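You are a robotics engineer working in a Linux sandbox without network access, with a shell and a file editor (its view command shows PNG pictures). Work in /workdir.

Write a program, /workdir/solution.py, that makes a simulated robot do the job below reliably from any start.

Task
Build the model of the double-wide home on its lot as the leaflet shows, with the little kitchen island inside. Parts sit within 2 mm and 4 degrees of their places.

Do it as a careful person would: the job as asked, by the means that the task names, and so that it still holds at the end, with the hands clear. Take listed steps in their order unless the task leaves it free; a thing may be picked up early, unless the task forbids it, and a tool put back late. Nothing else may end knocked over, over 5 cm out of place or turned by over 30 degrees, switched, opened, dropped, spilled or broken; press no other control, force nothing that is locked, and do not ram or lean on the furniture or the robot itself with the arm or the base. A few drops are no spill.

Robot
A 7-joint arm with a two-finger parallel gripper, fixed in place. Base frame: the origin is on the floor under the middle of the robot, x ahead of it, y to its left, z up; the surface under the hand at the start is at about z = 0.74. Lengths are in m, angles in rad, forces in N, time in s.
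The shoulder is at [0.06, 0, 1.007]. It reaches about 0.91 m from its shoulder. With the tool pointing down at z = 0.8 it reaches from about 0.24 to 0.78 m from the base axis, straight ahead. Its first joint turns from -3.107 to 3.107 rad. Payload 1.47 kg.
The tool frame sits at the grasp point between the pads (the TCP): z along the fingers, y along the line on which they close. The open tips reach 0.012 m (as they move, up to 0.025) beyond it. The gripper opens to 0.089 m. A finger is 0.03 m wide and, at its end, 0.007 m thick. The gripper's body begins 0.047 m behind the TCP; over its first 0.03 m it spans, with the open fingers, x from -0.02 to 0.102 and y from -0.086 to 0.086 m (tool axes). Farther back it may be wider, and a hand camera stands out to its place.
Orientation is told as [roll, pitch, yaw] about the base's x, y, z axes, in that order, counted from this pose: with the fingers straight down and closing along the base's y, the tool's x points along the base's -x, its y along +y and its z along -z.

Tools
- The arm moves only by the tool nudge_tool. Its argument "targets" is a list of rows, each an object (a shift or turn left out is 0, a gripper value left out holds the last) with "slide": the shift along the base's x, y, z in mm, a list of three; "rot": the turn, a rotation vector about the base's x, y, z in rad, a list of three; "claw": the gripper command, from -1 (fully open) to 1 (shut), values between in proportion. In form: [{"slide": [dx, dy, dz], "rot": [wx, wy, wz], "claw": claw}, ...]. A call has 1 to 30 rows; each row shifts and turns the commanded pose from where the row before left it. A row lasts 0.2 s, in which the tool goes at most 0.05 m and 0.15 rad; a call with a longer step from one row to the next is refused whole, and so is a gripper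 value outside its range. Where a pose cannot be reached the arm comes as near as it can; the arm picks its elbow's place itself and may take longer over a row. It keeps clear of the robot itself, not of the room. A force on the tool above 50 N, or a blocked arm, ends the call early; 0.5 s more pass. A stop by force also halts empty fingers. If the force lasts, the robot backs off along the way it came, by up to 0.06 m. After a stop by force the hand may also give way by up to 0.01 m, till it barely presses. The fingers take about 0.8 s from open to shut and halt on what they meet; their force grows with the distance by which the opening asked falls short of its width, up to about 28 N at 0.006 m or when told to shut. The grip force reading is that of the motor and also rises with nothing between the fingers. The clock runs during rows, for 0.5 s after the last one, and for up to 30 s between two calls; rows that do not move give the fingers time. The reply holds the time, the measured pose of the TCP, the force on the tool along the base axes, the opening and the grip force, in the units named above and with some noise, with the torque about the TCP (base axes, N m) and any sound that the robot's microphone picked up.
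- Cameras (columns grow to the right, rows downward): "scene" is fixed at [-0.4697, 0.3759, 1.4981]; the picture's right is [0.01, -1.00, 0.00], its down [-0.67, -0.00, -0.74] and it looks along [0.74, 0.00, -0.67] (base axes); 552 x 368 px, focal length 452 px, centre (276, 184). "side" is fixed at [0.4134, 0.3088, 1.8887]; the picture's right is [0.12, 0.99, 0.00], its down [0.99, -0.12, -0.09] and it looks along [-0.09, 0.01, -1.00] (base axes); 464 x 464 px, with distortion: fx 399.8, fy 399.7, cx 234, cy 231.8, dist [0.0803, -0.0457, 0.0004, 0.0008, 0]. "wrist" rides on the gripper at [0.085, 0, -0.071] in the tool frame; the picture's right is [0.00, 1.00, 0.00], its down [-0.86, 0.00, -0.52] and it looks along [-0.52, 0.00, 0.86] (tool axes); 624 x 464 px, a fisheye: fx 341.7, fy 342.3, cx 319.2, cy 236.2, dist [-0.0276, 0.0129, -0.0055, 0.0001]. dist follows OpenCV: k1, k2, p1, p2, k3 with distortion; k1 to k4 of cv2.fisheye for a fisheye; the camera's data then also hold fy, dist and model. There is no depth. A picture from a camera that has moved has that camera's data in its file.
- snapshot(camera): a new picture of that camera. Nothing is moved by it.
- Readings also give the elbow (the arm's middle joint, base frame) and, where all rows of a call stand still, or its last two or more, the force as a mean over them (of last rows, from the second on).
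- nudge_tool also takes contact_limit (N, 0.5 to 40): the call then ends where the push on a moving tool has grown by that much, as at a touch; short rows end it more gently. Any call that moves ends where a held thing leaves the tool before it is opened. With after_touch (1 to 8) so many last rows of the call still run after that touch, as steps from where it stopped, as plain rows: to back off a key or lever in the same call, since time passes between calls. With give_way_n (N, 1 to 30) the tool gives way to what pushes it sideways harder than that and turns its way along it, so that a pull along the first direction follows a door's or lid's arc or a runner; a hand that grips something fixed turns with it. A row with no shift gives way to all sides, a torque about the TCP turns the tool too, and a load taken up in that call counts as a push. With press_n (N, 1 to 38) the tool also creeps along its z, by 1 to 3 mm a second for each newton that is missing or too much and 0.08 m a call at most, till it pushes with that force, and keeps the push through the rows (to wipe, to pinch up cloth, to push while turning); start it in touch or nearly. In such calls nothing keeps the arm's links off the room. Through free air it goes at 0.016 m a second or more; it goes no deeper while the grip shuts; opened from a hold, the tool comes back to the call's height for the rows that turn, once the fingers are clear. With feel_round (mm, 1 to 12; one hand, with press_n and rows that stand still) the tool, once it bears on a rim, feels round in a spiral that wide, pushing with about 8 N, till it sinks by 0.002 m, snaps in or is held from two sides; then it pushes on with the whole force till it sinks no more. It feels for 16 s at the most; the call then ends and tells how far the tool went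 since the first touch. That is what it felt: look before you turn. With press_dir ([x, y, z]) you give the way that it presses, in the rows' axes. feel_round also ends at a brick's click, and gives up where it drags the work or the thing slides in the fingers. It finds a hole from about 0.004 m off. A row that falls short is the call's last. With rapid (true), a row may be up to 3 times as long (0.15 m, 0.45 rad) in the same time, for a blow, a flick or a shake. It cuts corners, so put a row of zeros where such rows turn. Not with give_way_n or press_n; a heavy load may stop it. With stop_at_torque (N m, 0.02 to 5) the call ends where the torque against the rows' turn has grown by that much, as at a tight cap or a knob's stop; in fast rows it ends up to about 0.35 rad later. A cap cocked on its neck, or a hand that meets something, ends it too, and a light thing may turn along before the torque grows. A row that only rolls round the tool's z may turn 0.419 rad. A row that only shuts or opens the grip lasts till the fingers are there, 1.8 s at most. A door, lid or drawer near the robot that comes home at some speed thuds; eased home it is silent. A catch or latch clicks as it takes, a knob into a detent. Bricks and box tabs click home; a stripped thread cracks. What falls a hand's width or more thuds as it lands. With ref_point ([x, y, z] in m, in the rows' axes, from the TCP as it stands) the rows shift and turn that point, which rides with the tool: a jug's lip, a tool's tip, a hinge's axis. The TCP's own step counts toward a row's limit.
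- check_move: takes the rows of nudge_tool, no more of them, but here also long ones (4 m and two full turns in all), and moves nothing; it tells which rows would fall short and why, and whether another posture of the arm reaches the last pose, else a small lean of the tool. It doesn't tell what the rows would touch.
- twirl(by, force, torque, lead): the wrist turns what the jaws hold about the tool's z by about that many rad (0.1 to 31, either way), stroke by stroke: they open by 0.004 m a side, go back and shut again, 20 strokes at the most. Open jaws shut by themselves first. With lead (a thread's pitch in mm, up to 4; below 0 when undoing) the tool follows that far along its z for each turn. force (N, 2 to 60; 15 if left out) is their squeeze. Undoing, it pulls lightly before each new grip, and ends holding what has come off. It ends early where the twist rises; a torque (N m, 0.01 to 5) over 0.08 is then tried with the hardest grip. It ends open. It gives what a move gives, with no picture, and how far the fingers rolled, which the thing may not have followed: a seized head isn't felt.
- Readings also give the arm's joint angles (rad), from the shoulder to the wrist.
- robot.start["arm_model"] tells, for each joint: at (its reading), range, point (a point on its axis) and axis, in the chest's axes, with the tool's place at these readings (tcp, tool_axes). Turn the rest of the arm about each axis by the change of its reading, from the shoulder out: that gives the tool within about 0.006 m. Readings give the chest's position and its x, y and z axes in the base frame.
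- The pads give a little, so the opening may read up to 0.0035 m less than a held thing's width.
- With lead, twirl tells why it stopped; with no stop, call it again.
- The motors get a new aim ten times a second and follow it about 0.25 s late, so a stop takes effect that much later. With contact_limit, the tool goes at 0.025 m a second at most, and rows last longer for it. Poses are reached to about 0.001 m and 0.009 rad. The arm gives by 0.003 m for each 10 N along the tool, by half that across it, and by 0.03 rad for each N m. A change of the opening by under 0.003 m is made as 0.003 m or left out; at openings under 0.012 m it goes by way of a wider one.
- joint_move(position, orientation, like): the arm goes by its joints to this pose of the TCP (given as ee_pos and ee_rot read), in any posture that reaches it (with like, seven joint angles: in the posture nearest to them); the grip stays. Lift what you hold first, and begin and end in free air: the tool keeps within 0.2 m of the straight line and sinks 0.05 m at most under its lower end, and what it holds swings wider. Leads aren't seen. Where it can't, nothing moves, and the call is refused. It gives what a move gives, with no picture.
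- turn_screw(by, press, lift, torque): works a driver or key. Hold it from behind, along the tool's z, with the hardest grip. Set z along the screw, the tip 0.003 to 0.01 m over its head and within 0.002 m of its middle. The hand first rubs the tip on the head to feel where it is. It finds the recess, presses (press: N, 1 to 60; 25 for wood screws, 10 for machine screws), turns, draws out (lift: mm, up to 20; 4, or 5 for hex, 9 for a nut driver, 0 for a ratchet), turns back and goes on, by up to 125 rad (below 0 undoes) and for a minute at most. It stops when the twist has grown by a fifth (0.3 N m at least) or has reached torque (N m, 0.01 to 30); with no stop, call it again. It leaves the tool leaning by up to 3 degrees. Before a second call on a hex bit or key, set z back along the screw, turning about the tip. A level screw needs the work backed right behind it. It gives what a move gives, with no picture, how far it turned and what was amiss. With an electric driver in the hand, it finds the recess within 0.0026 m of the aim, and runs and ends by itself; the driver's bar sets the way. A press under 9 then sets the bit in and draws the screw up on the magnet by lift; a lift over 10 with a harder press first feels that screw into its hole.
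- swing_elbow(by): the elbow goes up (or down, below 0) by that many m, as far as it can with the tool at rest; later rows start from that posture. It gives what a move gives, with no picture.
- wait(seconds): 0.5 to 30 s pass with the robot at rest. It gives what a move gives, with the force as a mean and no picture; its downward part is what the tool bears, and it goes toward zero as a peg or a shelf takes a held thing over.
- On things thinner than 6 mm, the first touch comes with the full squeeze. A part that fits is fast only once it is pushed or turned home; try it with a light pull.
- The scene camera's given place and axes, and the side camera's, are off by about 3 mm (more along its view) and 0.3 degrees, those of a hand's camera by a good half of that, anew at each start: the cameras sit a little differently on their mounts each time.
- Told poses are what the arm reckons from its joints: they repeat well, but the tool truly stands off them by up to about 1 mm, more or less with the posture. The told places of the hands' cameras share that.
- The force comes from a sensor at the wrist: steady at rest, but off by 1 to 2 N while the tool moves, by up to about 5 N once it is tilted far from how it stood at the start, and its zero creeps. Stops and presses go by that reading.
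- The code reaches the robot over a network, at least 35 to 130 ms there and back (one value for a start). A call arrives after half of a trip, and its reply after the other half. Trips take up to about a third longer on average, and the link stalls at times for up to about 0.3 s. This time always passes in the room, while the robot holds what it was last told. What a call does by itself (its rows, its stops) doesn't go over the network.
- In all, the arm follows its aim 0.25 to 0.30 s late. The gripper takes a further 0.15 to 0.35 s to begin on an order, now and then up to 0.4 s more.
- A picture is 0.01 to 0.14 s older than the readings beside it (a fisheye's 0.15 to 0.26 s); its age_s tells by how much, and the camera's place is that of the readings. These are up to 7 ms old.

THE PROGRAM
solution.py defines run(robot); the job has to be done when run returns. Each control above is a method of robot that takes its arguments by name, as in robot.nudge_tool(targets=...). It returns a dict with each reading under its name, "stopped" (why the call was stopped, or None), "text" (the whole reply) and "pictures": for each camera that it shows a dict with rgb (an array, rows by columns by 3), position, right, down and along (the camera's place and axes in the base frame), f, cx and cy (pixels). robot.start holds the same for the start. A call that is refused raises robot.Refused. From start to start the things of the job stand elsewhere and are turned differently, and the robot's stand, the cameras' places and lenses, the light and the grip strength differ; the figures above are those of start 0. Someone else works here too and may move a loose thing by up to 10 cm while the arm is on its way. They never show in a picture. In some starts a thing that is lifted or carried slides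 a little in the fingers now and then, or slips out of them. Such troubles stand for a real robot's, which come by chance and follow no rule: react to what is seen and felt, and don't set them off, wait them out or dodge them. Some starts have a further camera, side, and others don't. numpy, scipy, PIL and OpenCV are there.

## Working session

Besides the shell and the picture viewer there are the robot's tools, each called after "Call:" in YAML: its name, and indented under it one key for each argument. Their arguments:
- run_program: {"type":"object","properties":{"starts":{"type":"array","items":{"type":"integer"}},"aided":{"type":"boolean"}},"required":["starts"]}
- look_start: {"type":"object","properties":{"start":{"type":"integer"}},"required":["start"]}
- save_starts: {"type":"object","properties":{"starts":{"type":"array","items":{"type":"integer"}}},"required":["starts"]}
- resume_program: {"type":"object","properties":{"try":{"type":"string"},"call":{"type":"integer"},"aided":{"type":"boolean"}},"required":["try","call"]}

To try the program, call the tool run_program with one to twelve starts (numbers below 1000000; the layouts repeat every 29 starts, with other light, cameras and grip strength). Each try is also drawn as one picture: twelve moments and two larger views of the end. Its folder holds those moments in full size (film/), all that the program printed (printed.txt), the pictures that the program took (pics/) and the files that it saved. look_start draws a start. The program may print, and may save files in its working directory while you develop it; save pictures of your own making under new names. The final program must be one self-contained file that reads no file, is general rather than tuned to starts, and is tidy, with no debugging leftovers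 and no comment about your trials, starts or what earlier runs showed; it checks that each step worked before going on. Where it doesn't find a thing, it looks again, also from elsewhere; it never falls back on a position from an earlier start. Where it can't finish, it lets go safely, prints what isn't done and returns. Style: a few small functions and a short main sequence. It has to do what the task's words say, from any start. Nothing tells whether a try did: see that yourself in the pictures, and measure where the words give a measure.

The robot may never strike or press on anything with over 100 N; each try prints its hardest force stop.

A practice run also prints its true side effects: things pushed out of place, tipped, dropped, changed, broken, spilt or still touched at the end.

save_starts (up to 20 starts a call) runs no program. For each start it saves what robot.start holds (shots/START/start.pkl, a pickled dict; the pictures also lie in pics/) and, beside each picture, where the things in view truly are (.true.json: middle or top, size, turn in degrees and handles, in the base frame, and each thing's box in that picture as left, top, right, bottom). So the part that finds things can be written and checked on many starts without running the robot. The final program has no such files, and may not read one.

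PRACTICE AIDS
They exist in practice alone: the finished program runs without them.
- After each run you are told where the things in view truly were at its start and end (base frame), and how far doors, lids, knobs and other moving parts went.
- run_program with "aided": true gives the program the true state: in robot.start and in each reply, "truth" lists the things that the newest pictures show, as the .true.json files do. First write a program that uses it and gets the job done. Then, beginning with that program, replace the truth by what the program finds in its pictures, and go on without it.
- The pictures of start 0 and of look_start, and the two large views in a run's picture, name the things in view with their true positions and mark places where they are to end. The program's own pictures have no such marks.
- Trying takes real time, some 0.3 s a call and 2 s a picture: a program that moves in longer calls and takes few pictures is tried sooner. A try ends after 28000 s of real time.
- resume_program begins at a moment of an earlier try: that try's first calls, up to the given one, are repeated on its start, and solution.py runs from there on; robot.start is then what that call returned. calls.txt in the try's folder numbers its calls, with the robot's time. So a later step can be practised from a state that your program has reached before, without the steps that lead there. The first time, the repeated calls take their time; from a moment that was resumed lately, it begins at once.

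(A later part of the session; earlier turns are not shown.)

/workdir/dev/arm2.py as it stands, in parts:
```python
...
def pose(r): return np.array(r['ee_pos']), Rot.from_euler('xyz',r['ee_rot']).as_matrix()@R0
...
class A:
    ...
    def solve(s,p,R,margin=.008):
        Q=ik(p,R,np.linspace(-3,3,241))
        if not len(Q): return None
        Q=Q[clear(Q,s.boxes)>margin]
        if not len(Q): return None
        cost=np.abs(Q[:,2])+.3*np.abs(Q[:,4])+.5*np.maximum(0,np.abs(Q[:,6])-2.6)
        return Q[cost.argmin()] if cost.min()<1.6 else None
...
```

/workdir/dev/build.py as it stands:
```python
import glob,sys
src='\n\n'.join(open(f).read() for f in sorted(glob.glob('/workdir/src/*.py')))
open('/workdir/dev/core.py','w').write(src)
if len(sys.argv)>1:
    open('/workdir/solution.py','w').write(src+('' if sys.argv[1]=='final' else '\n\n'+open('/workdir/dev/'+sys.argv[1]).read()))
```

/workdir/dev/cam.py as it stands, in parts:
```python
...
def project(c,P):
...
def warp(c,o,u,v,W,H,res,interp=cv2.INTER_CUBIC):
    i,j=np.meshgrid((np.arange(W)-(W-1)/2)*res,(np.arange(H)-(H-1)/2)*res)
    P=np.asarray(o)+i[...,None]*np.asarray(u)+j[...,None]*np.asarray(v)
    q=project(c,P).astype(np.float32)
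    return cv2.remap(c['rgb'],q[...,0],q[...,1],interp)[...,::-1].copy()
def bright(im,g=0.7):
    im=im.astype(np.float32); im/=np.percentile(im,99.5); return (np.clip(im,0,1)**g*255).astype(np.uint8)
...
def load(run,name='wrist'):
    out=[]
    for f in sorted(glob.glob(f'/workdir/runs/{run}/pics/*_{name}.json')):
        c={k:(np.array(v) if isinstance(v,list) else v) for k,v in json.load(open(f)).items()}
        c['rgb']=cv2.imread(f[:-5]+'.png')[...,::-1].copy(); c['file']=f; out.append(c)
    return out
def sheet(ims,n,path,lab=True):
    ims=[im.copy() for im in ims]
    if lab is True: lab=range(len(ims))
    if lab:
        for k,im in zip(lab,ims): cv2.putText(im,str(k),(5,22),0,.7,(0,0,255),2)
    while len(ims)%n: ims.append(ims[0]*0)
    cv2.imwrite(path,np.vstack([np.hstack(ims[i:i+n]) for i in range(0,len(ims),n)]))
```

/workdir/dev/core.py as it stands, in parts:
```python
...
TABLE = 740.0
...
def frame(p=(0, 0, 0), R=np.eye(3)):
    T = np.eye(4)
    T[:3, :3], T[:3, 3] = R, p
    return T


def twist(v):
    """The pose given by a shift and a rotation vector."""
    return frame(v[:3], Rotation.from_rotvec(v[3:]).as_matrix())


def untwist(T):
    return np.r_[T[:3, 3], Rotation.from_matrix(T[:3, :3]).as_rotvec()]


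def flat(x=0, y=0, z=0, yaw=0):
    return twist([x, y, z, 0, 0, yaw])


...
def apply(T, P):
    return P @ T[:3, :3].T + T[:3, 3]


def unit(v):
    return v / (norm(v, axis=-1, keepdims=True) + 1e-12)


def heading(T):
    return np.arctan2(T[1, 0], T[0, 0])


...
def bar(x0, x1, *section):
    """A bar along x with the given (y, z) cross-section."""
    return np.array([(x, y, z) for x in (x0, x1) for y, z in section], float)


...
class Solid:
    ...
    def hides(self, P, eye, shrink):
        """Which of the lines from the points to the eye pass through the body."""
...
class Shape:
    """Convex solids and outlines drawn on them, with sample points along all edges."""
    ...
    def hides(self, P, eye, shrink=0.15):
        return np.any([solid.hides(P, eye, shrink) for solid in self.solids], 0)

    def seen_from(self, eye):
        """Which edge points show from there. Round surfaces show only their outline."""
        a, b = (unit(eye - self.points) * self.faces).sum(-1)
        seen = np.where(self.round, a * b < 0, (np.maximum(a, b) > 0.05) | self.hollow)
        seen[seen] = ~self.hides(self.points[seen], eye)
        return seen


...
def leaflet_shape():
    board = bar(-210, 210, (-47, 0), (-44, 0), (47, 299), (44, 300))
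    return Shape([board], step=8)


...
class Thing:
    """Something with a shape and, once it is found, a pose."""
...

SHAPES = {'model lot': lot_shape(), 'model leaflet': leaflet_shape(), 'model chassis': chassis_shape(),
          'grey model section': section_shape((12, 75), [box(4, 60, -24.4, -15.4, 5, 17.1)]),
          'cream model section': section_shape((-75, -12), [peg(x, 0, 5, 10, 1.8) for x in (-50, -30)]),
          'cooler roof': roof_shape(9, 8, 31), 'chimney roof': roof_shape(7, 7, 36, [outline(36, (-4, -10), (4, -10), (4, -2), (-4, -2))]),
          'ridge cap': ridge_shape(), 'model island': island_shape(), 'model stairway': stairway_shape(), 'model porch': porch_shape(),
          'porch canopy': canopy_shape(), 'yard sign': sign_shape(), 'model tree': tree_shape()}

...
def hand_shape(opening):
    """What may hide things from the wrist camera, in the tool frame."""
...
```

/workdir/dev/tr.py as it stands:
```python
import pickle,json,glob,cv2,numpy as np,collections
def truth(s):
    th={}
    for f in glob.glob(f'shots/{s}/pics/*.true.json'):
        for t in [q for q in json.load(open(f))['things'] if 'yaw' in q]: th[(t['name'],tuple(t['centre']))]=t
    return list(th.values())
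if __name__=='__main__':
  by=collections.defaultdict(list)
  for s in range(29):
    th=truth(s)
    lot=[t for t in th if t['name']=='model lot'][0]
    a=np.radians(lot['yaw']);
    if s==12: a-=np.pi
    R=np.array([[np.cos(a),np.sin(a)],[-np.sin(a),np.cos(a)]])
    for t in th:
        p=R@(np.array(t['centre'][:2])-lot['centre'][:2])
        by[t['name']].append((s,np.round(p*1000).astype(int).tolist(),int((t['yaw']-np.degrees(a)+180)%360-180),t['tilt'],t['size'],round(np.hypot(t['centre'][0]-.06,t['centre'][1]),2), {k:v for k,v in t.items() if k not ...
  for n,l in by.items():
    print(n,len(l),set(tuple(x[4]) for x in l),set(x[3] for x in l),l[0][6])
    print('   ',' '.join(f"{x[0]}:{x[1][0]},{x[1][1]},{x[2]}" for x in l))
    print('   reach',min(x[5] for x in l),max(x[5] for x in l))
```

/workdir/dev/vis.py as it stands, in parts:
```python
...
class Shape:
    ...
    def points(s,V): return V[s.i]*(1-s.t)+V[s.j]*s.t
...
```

View /workdir/view/a.png

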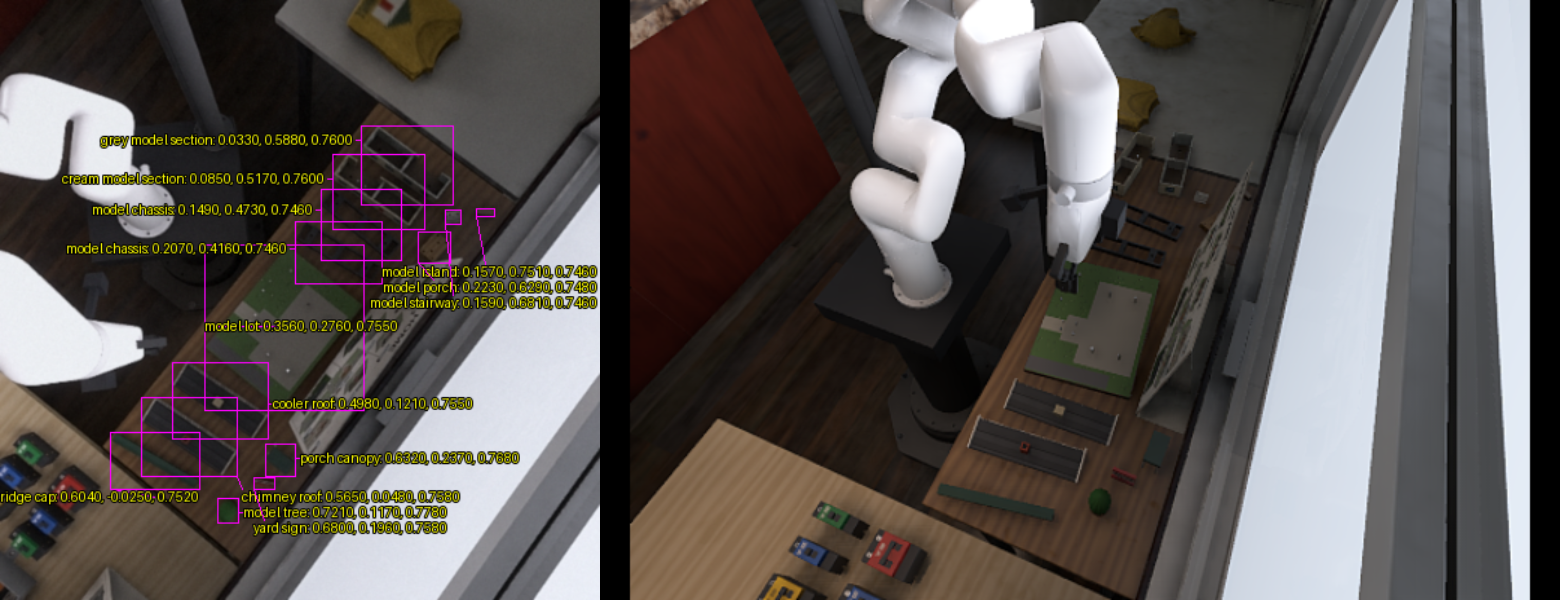

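```bash
cd /workdir; cat > dev/t5.py <<'E'
import sys,pickle; sys.path.insert(0,'dev')
from cam import *
ims=[]
for s in range(40):
    S=pickle.load(open(f'shots/{s}/start.pkl','rb')); p=S['pictures']
    if s<14: print(s,np.round(p['scene']['position'],2),np.round(p['side']['position'],2) if 'side' in p else None, np.round(S['elbow'],2))
    if 'side' in p and len(ims)<8:
        im=bright(p['side']['rgb'][...,::-1],.5).copy()
        for z in np.arange(.74,1.6,.1):
            for (x,y),c in(((-.1,.17),(0,0,255)),((.06,0),(0,255,0))):
                u=project(p['side'],[x,y,z]); cv2.circle(im,tuple(u.round().astype(int)),2,c,-1)
        ims.append(im)
sheet([cv2.resize(i,(464,464)) for i in ims],4,'view/a.png')
E
python3 dev/t5.py
```

```text
0 [-0.47  0.38  1.5 ] [0.41 0.31 1.89] [ 0.06 -0.22  1.21]
1 [-0.25 -1.07  1.66] [ 0.41 -0.26  1.92] [0.06 0.   1.3 ]
2 [ 0.64 -0.43  1.49] [0.4  0.29 1.95] [0.06 0.   1.3 ]
3 [-0.75  0.37  1.72] [-0.    0.21  1.84] [ 0.03 -0.12  1.28]
4 [-0.4   1.04  1.57] [0.65 0.25 1.89] [0.14 0.17 1.24]
5 [-0.44  0.65  1.43] [0.48 0.34 1.87] [0.12 0.24 1.17]
6 [-0.07 -0.6   1.43] [ 0.41 -0.02  1.89] [0.1  0.06 1.3 ]
7 [-0.07  0.64  1.64] [ 0.52 -0.14  1.9 ] [ 0.05 -0.15  1.27]
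8 [-0.75  0.37  1.72] [0.57 0.37 1.88] [0.06 0.06 1.3 ]
9 [-0.14  0.74  1.59] [ 0.57 -0.06  1.9 ] [ 0.04 -0.21  1.22]
10 [-0.01 -0.71  1.39] [0.54 0.37 1.82] [0.14 0.17 1.24]
11 [-0.6   0.54  1.43] [ 0.04 -0.11  2.2 ] [0.11 0.03 1.3 ]
12 [-0.76  0.72  1.8 ] [-0.13  0.25  1.87] [ 0.07 -0.09  1.29]
13 [-0.2   0.64  1.52] [ 0.41 -0.27  1.87] [0.1  0.05 1.3 ]
```

View /workdir/view/a.png

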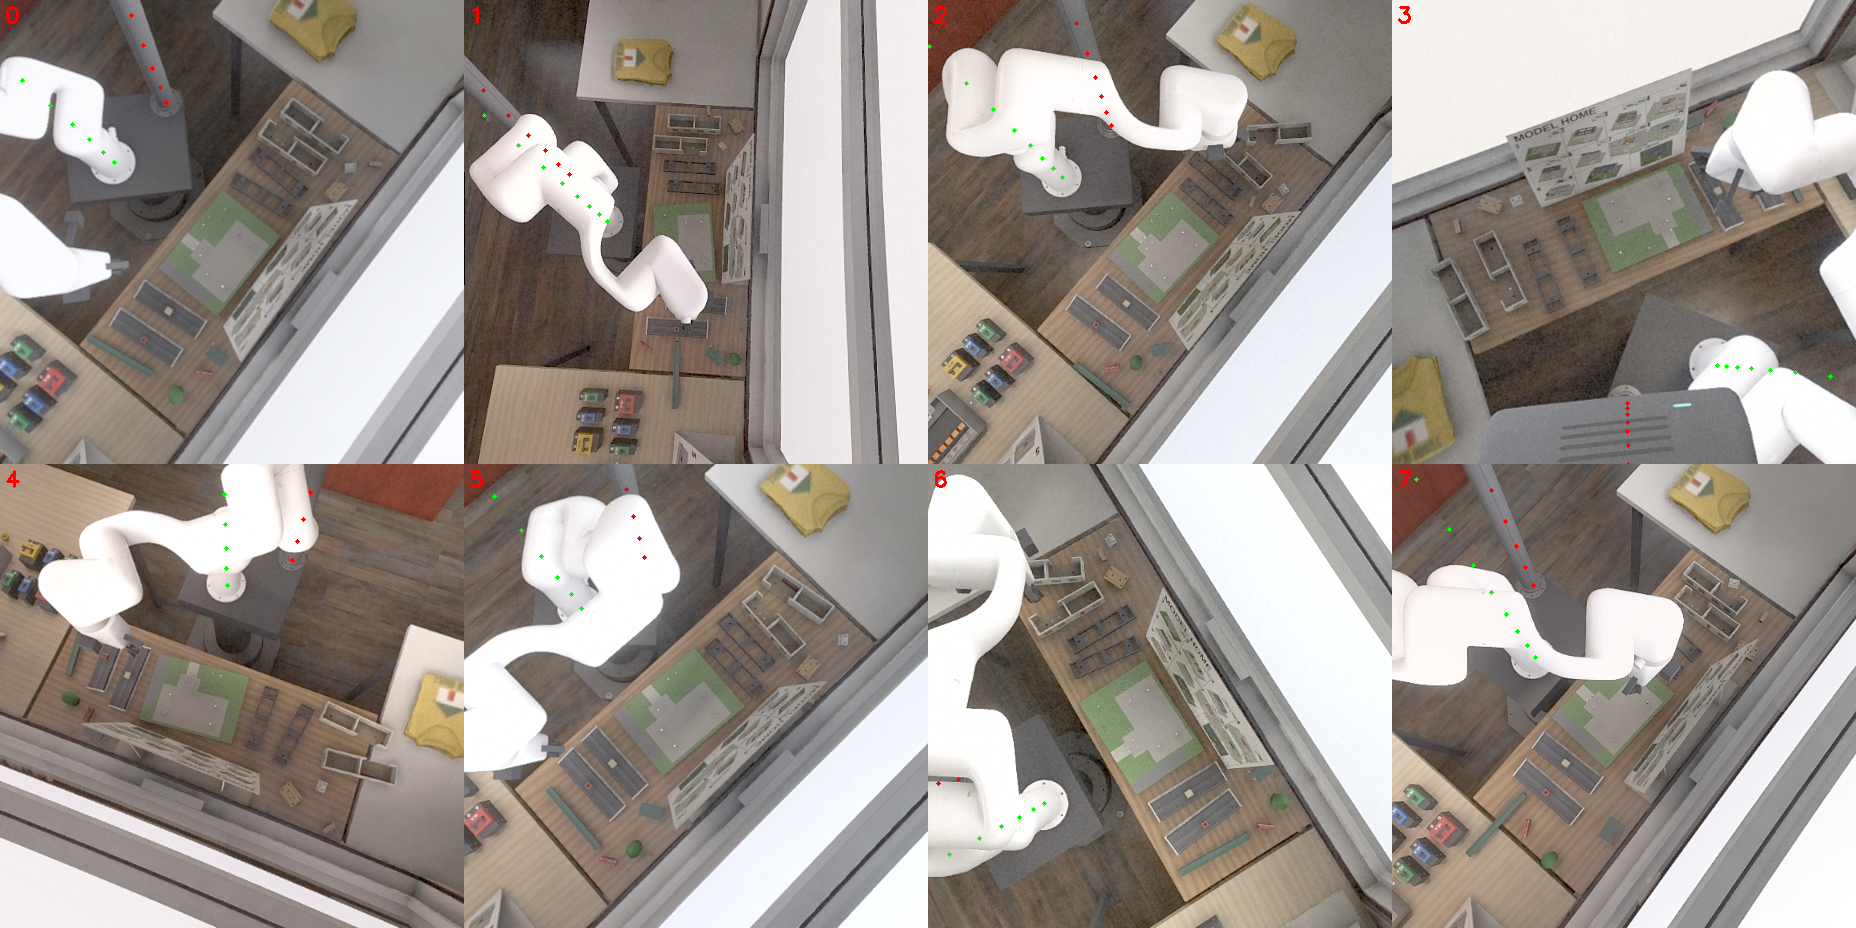

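```bash
cd /workdir; cat > dev/t6.py <<'E'
import sys,pickle; sys.path.insert(0,'dev')
from cam import *
from core import *
from tr import truth
print({tuple(t['foot_top_z'])[0] for s in range(29) for t in truth(s)})
ims=[]
for s,k in((29,0),(36,0),(41,5),(43,8)):
    L=pickle.load(open(f'runs/010_start{s}/log.pkl','rb')); T={t['name']:t for l in L for t in l['truth']}
    t=T['model leaflet']; W=flat(t['centre'][0]*1000,t['centre'][1]*1000,TABLE,np.radians(t['yaw']))
    c=L[k]['cam']; im=cv2.resize(bright(c['rgb'][...,::-1],.6),None,fx=1.5,fy=1.5,interpolation=cv2.INTER_CUBIC)
    for P in apply(W,SHAPES['model leaflet'].points):
        u=(project(c,P/1000)+.5)*1.5-.5; cv2.circle(im,tuple(u.round().astype(int)),1,(0,0,255),-1)
    ims.append(im)
sheet(ims,2,'view/a.png')
E
python3 dev/t6.py
```

```text
{0.74}
```

View /workdir/view/a.png

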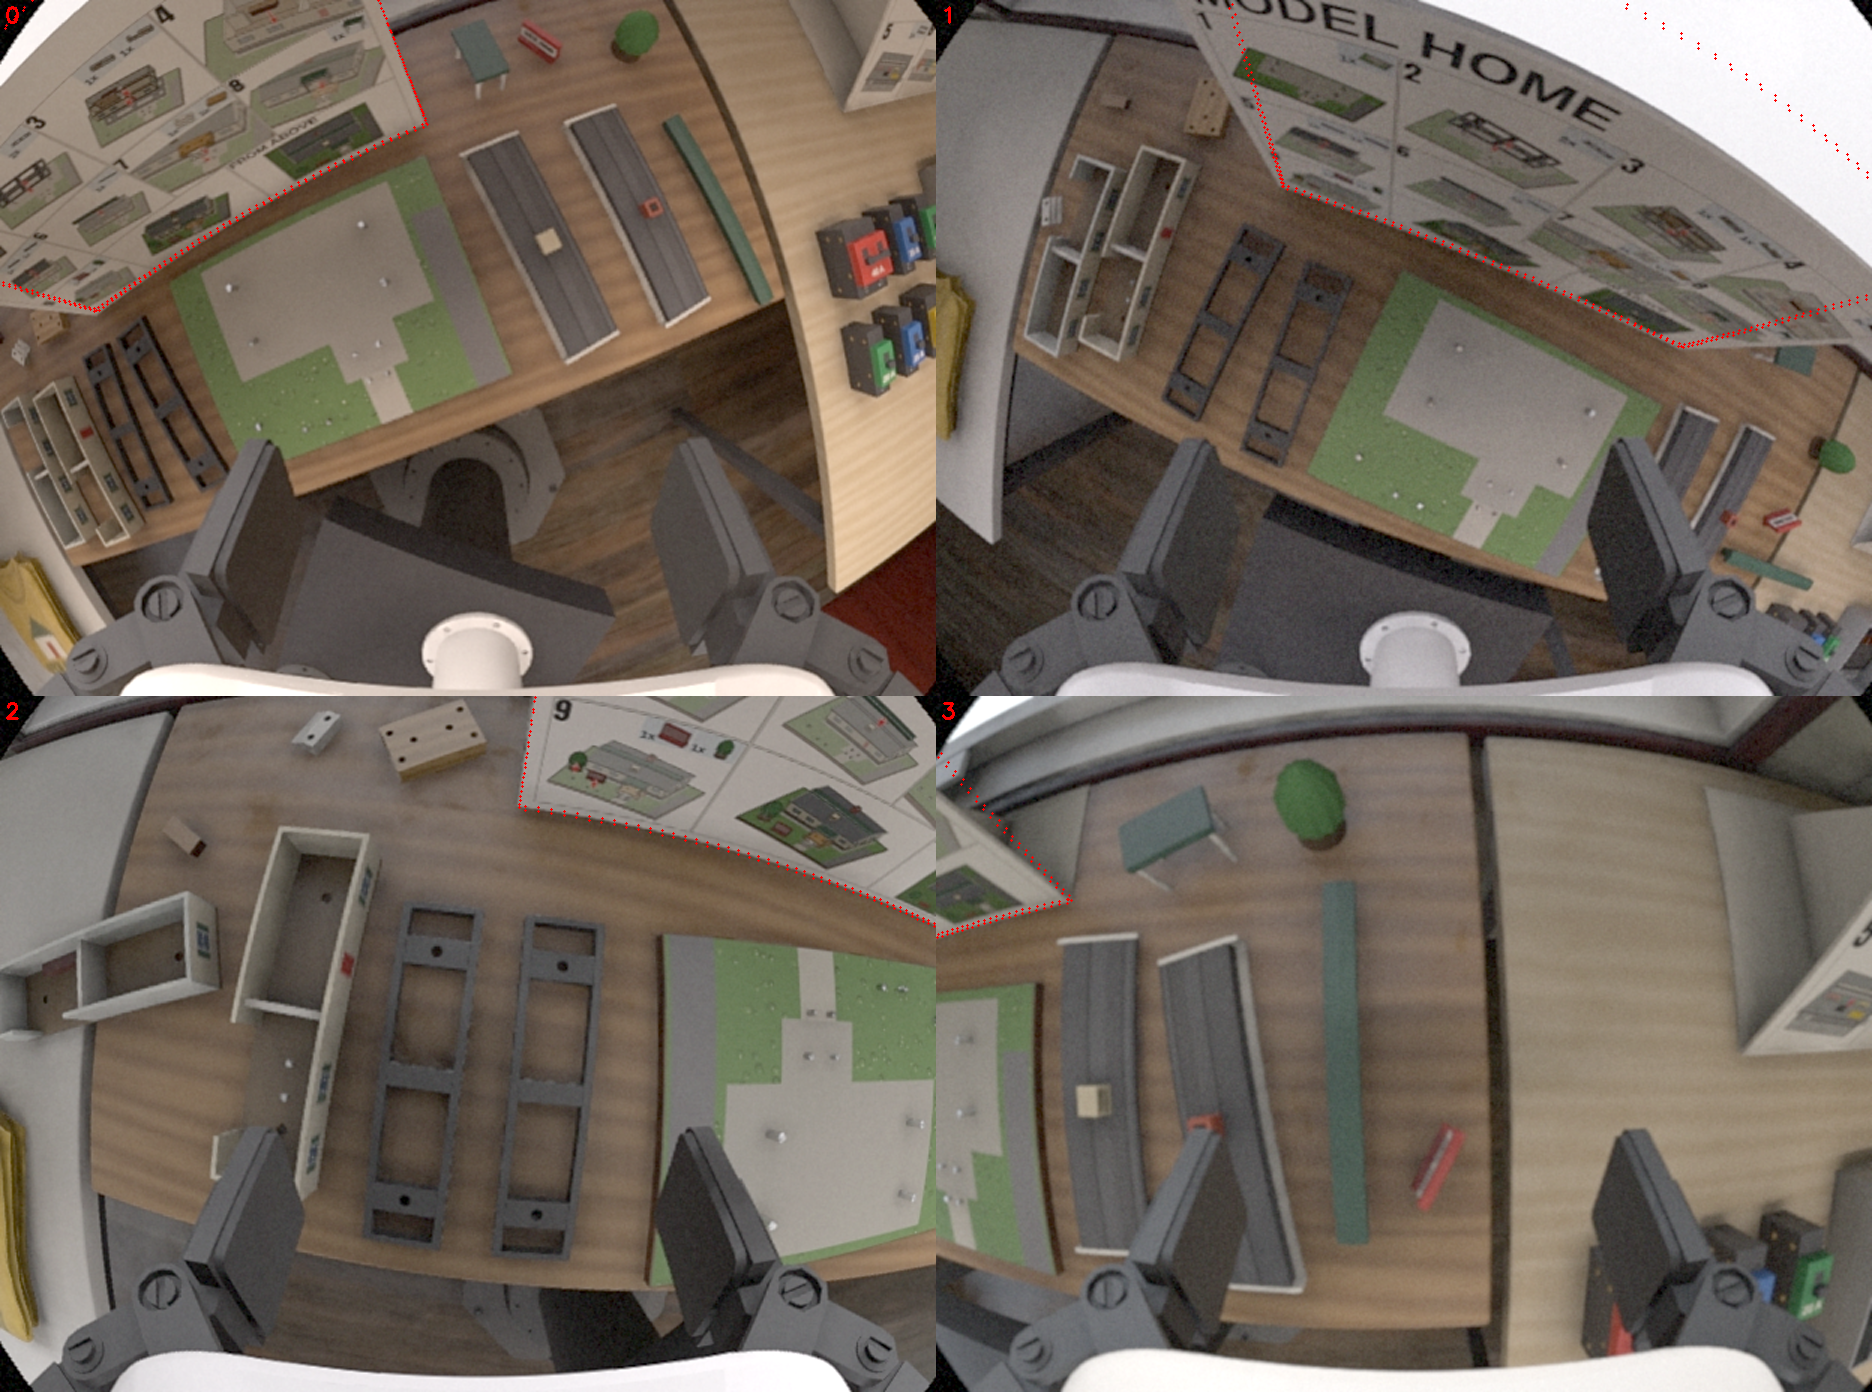

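```bash
cd /workdir; cat > dev/t6.py <<'E'
import sys,pickle; sys.path.insert(0,'dev')
from cam import *
from core import *
from tr import truth
data=[]
for s in(29,30,36,41,43,50,55):
    L=pickle.load(open(f'runs/010_start{s}/log.pkl','rb')); T={t['name']:t for l in L for t in l['truth']}
    t=T['model leaflet']; W=flat(t['centre'][0]*1000,t['centre'][1]*1000,TABLE,np.radians(t['yaw']))
    data+=[(l['cam'],W) for l in L]
def rect(c,W,lean,y0=-47):
    return warp(c,apply(W,np.array([0,y0+150*np.sin(lean),150*np.cos(lean)]))/1000,W[:3,0],-(W[:3,1]*np.sin(lean)+W[:3,2]*np.cos(lean)),470,350,.001)
for lean in np.radians([8,9,10,11,12,13,14]):
    A=np.array([rect(c,W,lean).astype(np.float32).mean(2) for c,W in data]); 
    g=np.abs(A[:,:,2:]-A[:,:,:-2]).mean(0)[60:300].mean(0); print(np.degrees(lean),g[:60].max().round(2),g[:60].argmax()+1-234.5,g[-60:].max().round(2),g[-60:].argmax()+409-234.5)
ims=[]
for s in (3,10):
    S=pickle.load(open(f'shots/{s}/start.pkl','rb')); t=[t for t in truth(s) if t['name']=='model leaflet'][0]; W=flat(t['centre'][0]*1000,t['centre'][1]*1000,TABLE,np.radians(t['yaw']))
    ims.append(bright(rect(S['pictures']['scene'],W,np.radians(10))))
for k in(0,9,16,25): ims.append(bright(rect(*data[k],np.radians(10))))
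sheet(ims,3,'view/a.png')
E
python3 dev/t6.py
```

```text
8.0 4.36 -210.5 6.08 208.5
9.0 4.95 -210.5 7.51 209.5
10.0 5.19 -211.5 7.31 209.5
11.0 4.65 -211.5 5.65 210.5
12.000000000000002 3.73 -211.5 4.8 210.5
13.0 3.32 -210.5 4.41 211.5
14.0 3.09 -210.5 4.22 174.5
```

View /workdir/view/a.png

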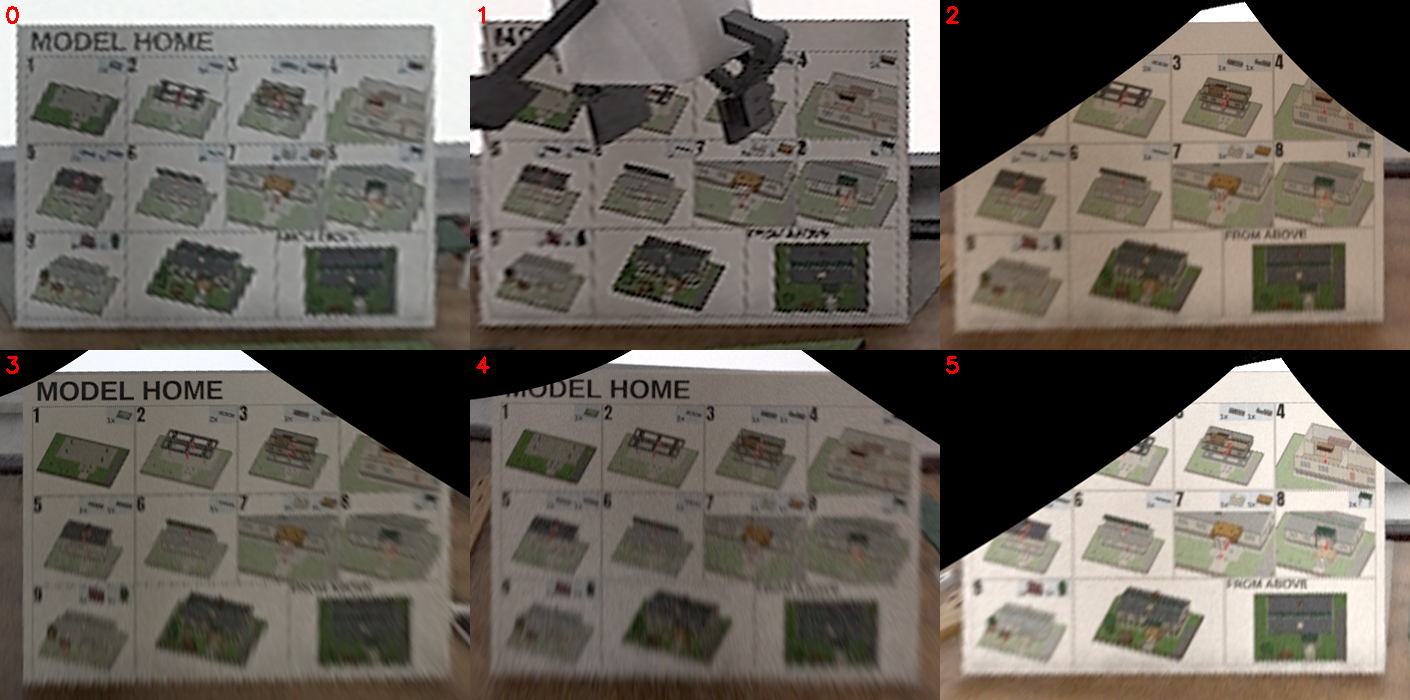

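```bash
cd /workdir; python3 - <<'E'
import pickle,numpy as np
for s in range(0,40,3):
    S=pickle.load(open(f'shots/{s}/start.pkl','rb')); c=S['pictures']['wrist']
    print(s,c['rgb'].shape,c['f'],c['fy'],c['cx'],c['cy'],c['dist'],c['model'],list(S['pictures']))
E
python3 - <<'E'
import re
p='/workdir/src/20_kit.py'; s=open(p).read()
s=s.replace('''    board = bar(-210, 210, (-47, 0), (-44, 0), (47, 299), (44, 300))
    return Shape([board], step=8)
''','''    board = bar(-210, 210, (-47, 0), (-46, 0), (3.2, 300), (4.2, 300))
    plan = np.array([(x, 0.1673 * z - 47.1, z) for x, z in ((78, 14), (170, 14), (170, 81), (78, 81))])
    return Shape([board], [plan], step=5)
''')
open(p,'w').write(s)
E
cat > src/30_vision.py <<'E'
# ---------------------------------------------------------------- seeing

class Picture:
    """A picture of the wrist camera, with the hand that stood in it."""

    def __init__(self, shot, tool, opening, correction):
        axes = Rotation.from_matrix(np.stack([shot['right'], shot['down'], shot['along']], 1))
        self.told = frame(1000 * np.array(shot['position']), axes.as_matrix())
        self.pose, self.tool, self.hand = self.told @ correction, tool, hand_shape(opening)
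        self.image = shot['rgb'].astype(np.float32)
        self.centre, self.focal = np.array([shot['cx'], shot['cy']]), np.array([shot['f'], shot['fy']])
        self.lens = np.r_[shot['dist'][::-1], 1]
        rows = cv2.blur(self.image, (1, 3))
        self.grain = 1 + 1.5 * np.median(norm(rows[:, 1:] - rows[:, :-1], axis=2))

    def project(self, P, pose=None):
        x, y, z = np.moveaxis(apply(inv(self.pose if pose is None else pose), P), -1, 0)
        r = np.hypot(x, y) + 1e-9
        angle = np.minimum(np.arctan2(r, z), 1.5)
        return self.centre + self.focal * np.stack([x, y], -1) * (angle * np.polyval(self.lens, angle ** 2) / r)[..., None]

    def sample(self, uv):
        spots = uv.astype(np.float32).reshape(len(uv), -1, 2)
        return cv2.remap(self.image, spots, None, cv2.INTER_CUBIC, borderMode=cv2.BORDER_REPLICATE).reshape(*uv.shape[:-1], 3)

    def shows(self, P, things=()):
        """Which points lie in the picture, hidden neither by the hand nor by the things."""
        uv, eye = self.project(P), self.pose[:3, 3]
        seen = ((uv > 6) & (uv < np.array(self.image.shape[1::-1]) - 7)).all(1) & (norm((uv - self.centre) / self.focal, axis=1) < 1.02)
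        for solid in self.hand:
            seen[seen] = ~solid.hides(apply(inv(self.tool), P[seen]), apply(inv(self.tool), eye), -2.5)
        for thing in things:
            seen[seen] = ~thing.shape.hides(apply(inv(thing.pose), P[seen]), apply(inv(thing.pose), eye))
        return seen

    def edges(self, things, others):
        """The points of the things' edges that show, and the edges' directions there."""
        found = []
        for thing in things:
            seen = thing.shape.seen_from(apply(inv(thing.pose), self.pose[:3, 3]))
            P, D = apply(thing.pose, thing.shape.points[seen]), thing.shape.along[seen] @ thing.pose[:3, :3].T
            seen = self.shows(P, [other for other in (*things, *others) if other is not thing])
            found.append((P[seen], D[seen]))
        return [np.vstack(column) for column in zip(*found)]

    def across(self, P, D):
        """Where edge points fall in the picture, and the directions across the edges."""
        uv = self.project(P)
        return uv, unit(self.project(P + 0.1 * D) - uv)[:, ::-1] * [1, -1]

    def slopes(self, uv, normal, reach):
        """The change of colour at every half pixel across edges, up to reach to either side."""
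        offsets = np.arange(-2 * reach - 1, 2 * reach + 2) / 2
        beside = normal[:, None, None, ::-1] * [1, -1] * np.array([-1.5, 0, 1.5])[:, None]
        colours = self.sample(uv[:, None, None] + offsets[:, None, None] * normal[:, None, None] + beside).mean(2)
        return norm(colours[:, 2:] - colours[:, :-2], axis=2)

    def crests(self, slopes):
        """Near 1 where the slopes have a clear peak, else near 0."""
        peaks = slopes >= cv2.dilate(slopes, np.ones((1, 3), np.uint8))
        return peaks * slopes ** 2 / (slopes ** 2 + self.grain ** 2)


def support(things, pictures, others=()):
    """The share of the things' visible edges that the pictures bear out, and their number of points."""
    total, count = 0.0, 0
    for picture in pictures:
        P, D = picture.edges(things, others)
        if len(P):
            crests = picture.crests(picture.slopes(*picture.across(P, D), 2))
            total += (crests * [0, 0, 0.5, 1, 1, 1, 0.5, 0, 0]).max(1).sum()
            count += len(P)
    return total / (count + 10), count


def leverage(picture, P, uv, normal, pivot):
    """By how many pixels edge points cross their edges per unit twist of the pivot and of the camera."""
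    steps = [twist(1e-4 * axis) for axis in np.eye(6)]
    moved = [picture.project(apply(pivot @ step @ inv(pivot), P)) for step in steps]
    moved += [picture.project(P, picture.pose @ step) for step in steps]
    return 1e4 * ((np.array(moved) - uv) * normal).sum(2).T


def move(things, pivot, change):
    for thing in things:
        thing.pose = pivot @ twist(change) @ inv(pivot) @ thing.pose


def snap(things, pictures, others, slack, pivot):
    """Tries many twists within the slack, and gives the things the one that puts most edges on crests."""
    levers, profiles, reach = [], [], 40
    for picture in pictures:
        P, D = picture.edges(things, others)
        if len(P):
            uv, normal = picture.across(P, D)
            levers.append(leverage(picture, P, uv, normal, pivot)[:, :6])
            profiles.append(picture.crests(picture.slopes(uv, normal, reach)))
    if not levers:
        return
    every = sum(map(len, levers)) // 400 + 1
    levers, profiles = np.vstack(levers)[::every], np.vstack(profiles)[::every]
    pixels = np.sqrt(((levers * slack) ** 2).sum(1).mean())
    random, best = np.random.default_rng(0), np.zeros((1, 6))
    for spread in (1, 0.3, 0.1):
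        tries = np.vstack([best, best[random.integers(len(best), size=1500)] + spread * slack * random.normal(size=(1500, 6))])
        soft = cv2.GaussianBlur(profiles, (0, 1), max(1.2, 0.4 * pixels * spread))
        at = (2 * (tries @ levers.T + reach)).round().astype(int).clip(0, 4 * reach)
        scores = soft[np.arange(len(soft)), at].mean(1) * np.exp(-0.005 * ((tries / slack) ** 2).sum(1))
        best = tries[np.argsort(-scores)[:25]]
    move(things, pivot, best[0])


def fit(things, pictures, slack, others=(), pivot=None, camera_slack=(1e-6,) * 6):
    """Moves the things as one till their edges lie on those in the pictures, and returns their support.

    The slack tells how far they may be off, as a twist of the pivot. A camera slack calibrates the camera too.
    """
    first = things[0]
    anchor = np.eye(4) if pivot is None else inv(first.pose) @ pivot
    start, prior, drift = first.pose @ anchor, np.r_[slack, camera_slack] ** -2.0, np.zeros(6)
    snap(things, pictures, others, np.array(slack), start)
    for reach in (3, 2, 2, 2):
        pivot = first.pose @ anchor
        matrix, vector = np.diag(prior), -prior * np.r_[untwist(inv(start) @ pivot), drift]
        for picture in pictures:
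            P, D = picture.edges(things, others)
            if len(P):
                uv, normal = picture.across(P, D)
                slopes, rows = picture.slopes(uv, normal, reach), np.arange(len(P))
                crests = picture.crests(slopes)[:, 1:-1] * np.exp(-(np.arange(1 - 2 * reach, 2 * reach) / reach) ** 2 / 2)
                k = crests.argmax(1)
                a, b, c = (slopes[rows, k + j] for j in range(3))
                off = (k + 1) / 2 - reach + np.clip((a - c) / np.minimum(a - 2 * b + c, -1e-6), -1, 1) / 4
                weights = crests[rows, k] / (1 + (4 * off / reach) ** 2)
                levers = leverage(picture, P, uv, normal, pivot)
                matrix += (levers.T * weights) @ levers
                vector += (levers.T * weights) @ off
        change = np.linalg.solve(matrix, vector)
        move(things, pivot, change[:6])
        drift += change[6:]
        for picture in pictures:
            picture.pose = picture.pose @ twist(change[6:])
    return support(things, pictures, others)[0]


class PlanView:
    """A picture as seen from straight above, in which shapes are looked for by their level edges."""

    def __init__(self, picture, known):
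        self.picture, self.known, self.levels = picture, known, {}
        eye, axis = picture.pose[:3, 3], picture.pose[:3, 2]
        self.cell = (eye[2] - TABLE) / 100
        ticks = (np.arange(780) - 389.5) * self.cell / 3
        self.grid = np.stack(np.meshgrid(ticks, ticks, indexing='ij'), -1) + eye[:2] + axis[:2] * (eye[2] - TABLE)

    def level(self, z):
        """For eight directions, how strong an edge passes through each cell at this height."""
        if z not in self.levels:
            P = np.dstack([self.grid[1::3, 1::3], np.full((260, 260), TABLE + z)])
            image = self.picture.sample(cv2.resize(self.picture.project(P), (780, 780)))
            gy, gx = (cv2.Sobel(image, cv2.CV_32F, *order, scale=1 / 8) for order in ((1, 0), (0, 1)))
            xx, yy, xy = (np.einsum('ijk,ijk->ij', a, b) for a, b in ((gx, gx), (gy, gy), (gx, gy)))
            scale = 1 / (xx + yy + self.picture.grain ** 2)
            seen = self.picture.shows(P.reshape(-1, 3), self.known).reshape(260, 260)
            maps = []
            for angle in np.arange(8) * np.pi / 4:
                strength = np.maximum((yy - xx) * scale * np.float32(np.cos(angle)) - xy * scale * np.float32(2 * np.sin(angle)), 0)
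                strength = cv2.blur(cv2.dilate(strength ** 2, np.ones((3, 3), np.uint8)), (3, 3))[1::3, 1::3]
                maps.append(np.pad(np.where(seen, 100 * strength, 25).astype(np.int16), 100, constant_values=25))
            self.levels[z] = maps
        return self.levels[z]

    def candidates(self, shape, rest, turn, count):
        """The likeliest poses of a shape that rests on the table in this way, with a yaw up to turn."""
        above = shape.seen_from(apply(inv(rest), np.array([0, 0, 1e5]))) & ~shape.hollow
        P, D = apply(rest, shape.points[above]), shape.along[above] @ rest[:3, :3].T
        keep = np.flatnonzero((abs(D[:, 2]) < 0.3) & (P[:, 2] < 100))
        keep = np.random.default_rng(0).permutation(keep)[:90]
        P, directions = P[keep], np.arctan2(D[keep, 1], D[keep, 0])
        maps = [self.level(4 * round(z / 4)) for z in P[:, 2]]
        radius, peaks = norm(P[:, :2], axis=1).max(), []
        for yaw in np.arange(0, turn, min(1.3 * self.cell / radius, 0.15)):
            cells = (apply(flat(yaw=yaw), P)[:, :2] / self.cell).round().astype(int) + 100
            score = np.zeros((260, 260), np.int16)
            for level, (i, j), k in zip(maps, cells, ((directions + yaw) * 8 / np.pi).round().astype(int) % 8):
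                score += level[k][i:i + 260, j:j + 260]
            for i, j in np.argwhere((score >= cv2.dilate(score, np.ones((9, 9), np.uint8))) & (score > 0.7 * score.max()) & (score > 27 * len(P))):
                peaks.append((-int(score[i, j]), *self.grid[3 * i + 1, 3 * j + 1], yaw))
        chosen = []
        for _, x, y, yaw in sorted(peaks):
            if len(chosen) == count:
                break
            if all(np.hypot(x - u, y - v) + radius * abs((yaw - w + turn / 2) % turn - turn / 2) > 4 * self.cell for u, v, w in chosen):
                chosen.append((x, y, yaw))
        return [flat(x, y, TABLE, yaw) @ rest for x, y, yaw in chosen]
E
python3 dev/build.py
cat > dev/data.py <<'E'
import sys,pickle,time; sys.path.insert(0,'/workdir/dev')
from core import *
import cam as C
np.set_printoptions(precision=2,suppress=True,linewidth=170)
def tp(t):
    T=flat(t['centre'][0]*1000,t['centre'][1]*1000,t['foot_top_z'][0]*1000,np.radians(t['yaw']))
    return T@flat(y=2) if 'roof' in t['name'] else T
def load(s,run='010'):
    L=pickle.load(open(f'/workdir/runs/{run}_start{s}/log.pkl','rb'))
    pics=[Picture(l['cam'],l['tool'],l['opening'],np.eye(4)) for l in L]
    T={}
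    for l in L:
        for t in l['truth']:
            if t['name'] in SHAPES: T[(t['name'],tuple(t['centre']) if t['name']=='model chassis' else 0)]=Thing(t['name'],SHAPES[t['name']],tp(t))
    return pics,list(T.values())
def overlay(pic,things,others=(),k=2,col=(0,0,255)):
    im=cv2.resize(C.bright(pic.image[...,::-1],.7),None,fx=k,fy=k,interpolation=cv2.INTER_CUBIC)
    if things:
      P,D=pic.edges(things,others)
      for u in (pic.project(P)+.5)*k-.5: cv2.circle(im,tuple(u.round().astype(int)),0 if k<2 else 1,col,-1)
    return im
def err(a,b,sym=1):
    v=untwist(inv(a)@b); per=2*np.pi/sym if sym else 1e-9
    return np.r_[v[:3],np.degrees((heading(inv(a)@b)+per/2)%per-per/2)]
SYM={'model chassis':2,'model island':2,'ridge cap':2,'model porch':2,'porch canopy':2,'yard sign':2,'model tree':0}
E
cat > dev/t7.py <<'E'
from data import *
for s in(29,30,36,41,43,50,55):
    pics,T=load(s); tr={t.name:t for t in T}
    print(s,'grain',np.array([p.grain for p in pics]))
    for name in('model lot','model leaflet'):
        t0=time.time(); sh=SHAPES[name]; c=PlanView(pics[0],[]).candidates(sh,np.eye(4),2*np.pi,6); t1=time.time(); out=[]
        for p in c:
            t=Thing(name,sh,p); sc=fit([t],pics[:1],[5,5,1,.002,.002,.03]); out.append((round(sc,2),err(tr[name].pose,t.pose).round(0).tolist()))
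        print('  ',name,round(t1-t0,1),round(time.time()-t1,1),sorted(out)[::-1][:4])
E
python3 dev/t7.py
```

```text
0 (464, 624, 3) 341.7 342.3 319.2 236.2 [-0.0276  0.0129 -0.0055  0.0001] fisheye ['scene', 'wrist', 'side']
3 (464, 624, 3) 341.7 342.3 319.2 236.2 [-0.0276  0.0129 -0.0055  0.0001] fisheye ['scene', 'wrist', 'side']
6 (464, 624, 3) 341.7 342.3 319.2 236.2 [-0.0276  0.0129 -0.0055  0.0001] fisheye ['scene', 'wrist', 'side']
9 (464, 624, 3) 341.7 342.3 319.2 236.2 [-0.0276  0.0129 -0.0055  0.0001] fisheye ['scene', 'wrist', 'side']
12 (464, 624, 3) 341.7 342.3 319.2 236.2 [-0.0276  0.0129 -0.0055  0.0001] fisheye ['scene', 'wrist', 'side']
15 (464, 624, 3) 341.7 342.3 319.2 236.2 [-0.0276  0.0129 -0.0055  0.0001] fisheye ['scene', 'wrist', 'side']
18 (464, 624, 3) 341.7 342.3 319.2 236.2 [-0.0276  0.0129 -0.0055  0.0001] fisheye ['scene', 'wrist', 'side']
21 (464, 624, 3) 341.7 342.3 319.2 236.2 [-0.0276  0.0129 -0.0055  0.0001] fisheye ['scene', 'wrist', 'side']
24 (464, 624, 3) 341.7 342.3 319.2 236.2 [-0.0276  0.0129 -0.0055  0.0001] fisheye ['scene', 'wrist', 'side']
27 (464, 624, 3) 341.7 342.3 319.2 236.2 [-0.0276  0.0129 -0.0055  0.0001] fisheye ['scene', 'wrist', 'side']
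30 (464, 624, 3) 341.7 342.3 319.2 236.2 [-0.0276  0.0129 -0.0055  0.0001] fisheye ['scene', 'wrist', 'side']
33 (464, 624, 3) 341.7 342.3 319.2 236.2 [-0.0276  0.0129 -0.0055  0.0001] fisheye ['scene', 'wrist', 'side']
36 (464, 624, 3) 341.7 342.3 319.2 236.2 [-0.0276  0.0129 -0.0055  0.0001] fisheye ['scene', 'wrist', 'side']
39 (464, 624, 3) 341.7 342.3 319.2 236.2 [-0.0276  0.0129 -0.0055  0.0001] fisheye ['scene', 'wrist', 'side']
29 grain [4.08 3.69 3.87 3.87 3.74 3.69 3.55 3.69 3.6 ]
   model lot 0.6 0.7 [(np.float64(0.82), [-3.0, -0.0, -5.0, 1.0]), (np.float64(0.53), [-175.0, 284.0, 1.0, 93.0]), (np.float64(0.48), [-49.0, 283.0, 0.0, -89.0]), (np.float64(0.46), [-35.0, 245.0, -0.0, -89.0])]
   model leaflet 0.4 0.2 [(np.float64(0.88), [-2.0, -1.0, 0.0, 1.0]), (np.float64(0.75), [-10.0, -1.0, -0.0, 1.0]), (np.float64(0.72), [454.0, -401.0, 0.0, 89.0]), (np.float64(0.68), [-12.0, -93.0, -0.0, -179.0])]
30 grain [4.5  4.35 4.5  4.54 4.46 4.35 4.2 ]
   model lot 0.6 0.8 [(np.float64(0.85), [-0.0, -2.0, -3.0, -0.0]), (np.float64(0.51), [142.0, 202.0, 0.0, 87.0]), (np.float64(0.5), [125.0, 206.0, 0.0, 86.0]), (np.float64(0.49), [148.0, 204.0, 0.0, 85.0])]
   model leaflet 0.4 0.2 [(np.float64(0.88), [-0.0, -2.0, 1.0, 0.0]), (np.float64(0.7), [56.0, 170.0, 0.0, 0.0]), (np.float64(0.65), [85.0, 171.0, -0.0, 0.0]), (np.float64(0.64), [-453.0, 109.0, -0.0, -0.0])]
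36 grain [5.27 5.15 5.06 5.06 5.06 5.12 4.91 5.03 5.03]
   model lot 0.5 0.6 [(np.float64(0.77), [-1.0, -1.0, -4.0, -0.0]), (np.float64(0.47), [-442.0, -7.0, -1.0, -87.0]), (np.float64(0.43), [-254.0, 343.0, 0.0, -76.0]), (np.float64(0.41), [-241.0, 344.0, -0.0, -89.0])]
   model leaflet 0.4 0.2 [(np.float64(0.82), [-2.0, -1.0, 0.0, -0.0]), (np.float64(0.74), [64.0, 128.0, 0.0, 178.0]), (np.float64(0.7), [177.0, 124.0, -0.0, 178.0]), (np.float64(0.57), [130.0, 219.0, 0.0, -2.0])]
41 grain [3.92 3.6  3.69 3.69 3.6  3.55 3.5  3.55 3.5 ]
   model lot 0.6 0.6 [(np.float64(0.79), [1.0, -0.0, -5.0, -0.0]), (np.float64(0.51), [-41.0, -265.0, 1.0, 173.0]), (np.float64(0.49), [-29.0, -304.0, -1.0, 84.0]), (np.float64(0.46), [-60.0, -301.0, 0.0, 82.0])]
   model leaflet 0.4 0.1 [(np.float64(0.9), [-1.0, 1.0, 0.0, 0.0]), (np.float64(0.87), [70.0, -594.0, -0.0, -22.0]), (np.float64(0.86), [98.0, -605.0, -0.0, -22.0]), (np.float64(0.78), [53.0, -687.0, 0.0, 158.0])]
43 grain [4.54 4.39 4.35 4.39 4.35 4.28 4.24 4.28 4.28]
   model lot 0.6 0.7 [(np.float64(0.71), [2.0, 1.0, -3.0, -0.0]), (np.float64(0.43), [-430.0, 9.0, 0.0, -85.0]), (np.float64(0.42), [-646.0, -224.0, -0.0, 4.0]), (np.float64(0.41), [-663.0, -232.0, -0.0, 2.0])]
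   model leaflet 0.4 0.2 [(np.float64(0.92), [1.0, 0.0, 1.0, 0.0]), (np.float64(0.55), [-529.0, -459.0, -0.0, 90.0]), (np.float64(0.51), [-175.0, -383.0, 0.0, -180.0]), (np.float64(0.49), [-108.0, -383.0, -0.0, -180.0])]
50 grain [6.22 5.92 5.92 5.85 5.95 5.72 5.61 5.85 5.82]
   model lot 0.6 0.6 [(np.float64(0.76), [-0.0, -2.0, -5.0, 1.0]), (np.float64(0.61), [-35.0, 346.0, 0.0, -90.0]), (np.float64(0.52), [8.0, 295.0, 0.0, -82.0]), (np.float64(0.51), [626.0, -111.0, 1.0, -172.0])]
   model leaflet 0.4 0.2 [(np.float64(0.85), [-1.0, -3.0, 0.0, 0.0]), (np.float64(0.72), [444.0, -475.0, 0.0, 91.0]), (np.float64(0.7), [-3.0, -96.0, 1.0, -180.0]), (np.float64(0.64), [-16.0, 59.0, -0.0, -0.0])]
55 grain [3.35 2.87 3.06 3.06 3.06 3.06 2.87 2.87 2.87]
   model lot 0.6 0.7 [(np.float64(0.86), [-4.0, 3.0, -4.0, -0.0]), (np.float64(0.86), [-4.0, 3.0, -4.0, -0.0]), (np.float64(0.49), [576.0, -222.0, -1.0, 176.0]), (np.float64(0.49), [574.0, -246.0, -0.0, 177.0])]
   model leaflet 0.4 0.2 [(np.float64(0.88), [-3.0, 4.0, -0.0, 0.0]), (np.float64(0.69), [66.0, 36.0, -0.0, 179.0]), (np.float64(0.67), [3.0, -89.0, 1.0, -180.0]), (np.float64(0.64), [-55.0, 66.0, 0.0, -0.0])]
```

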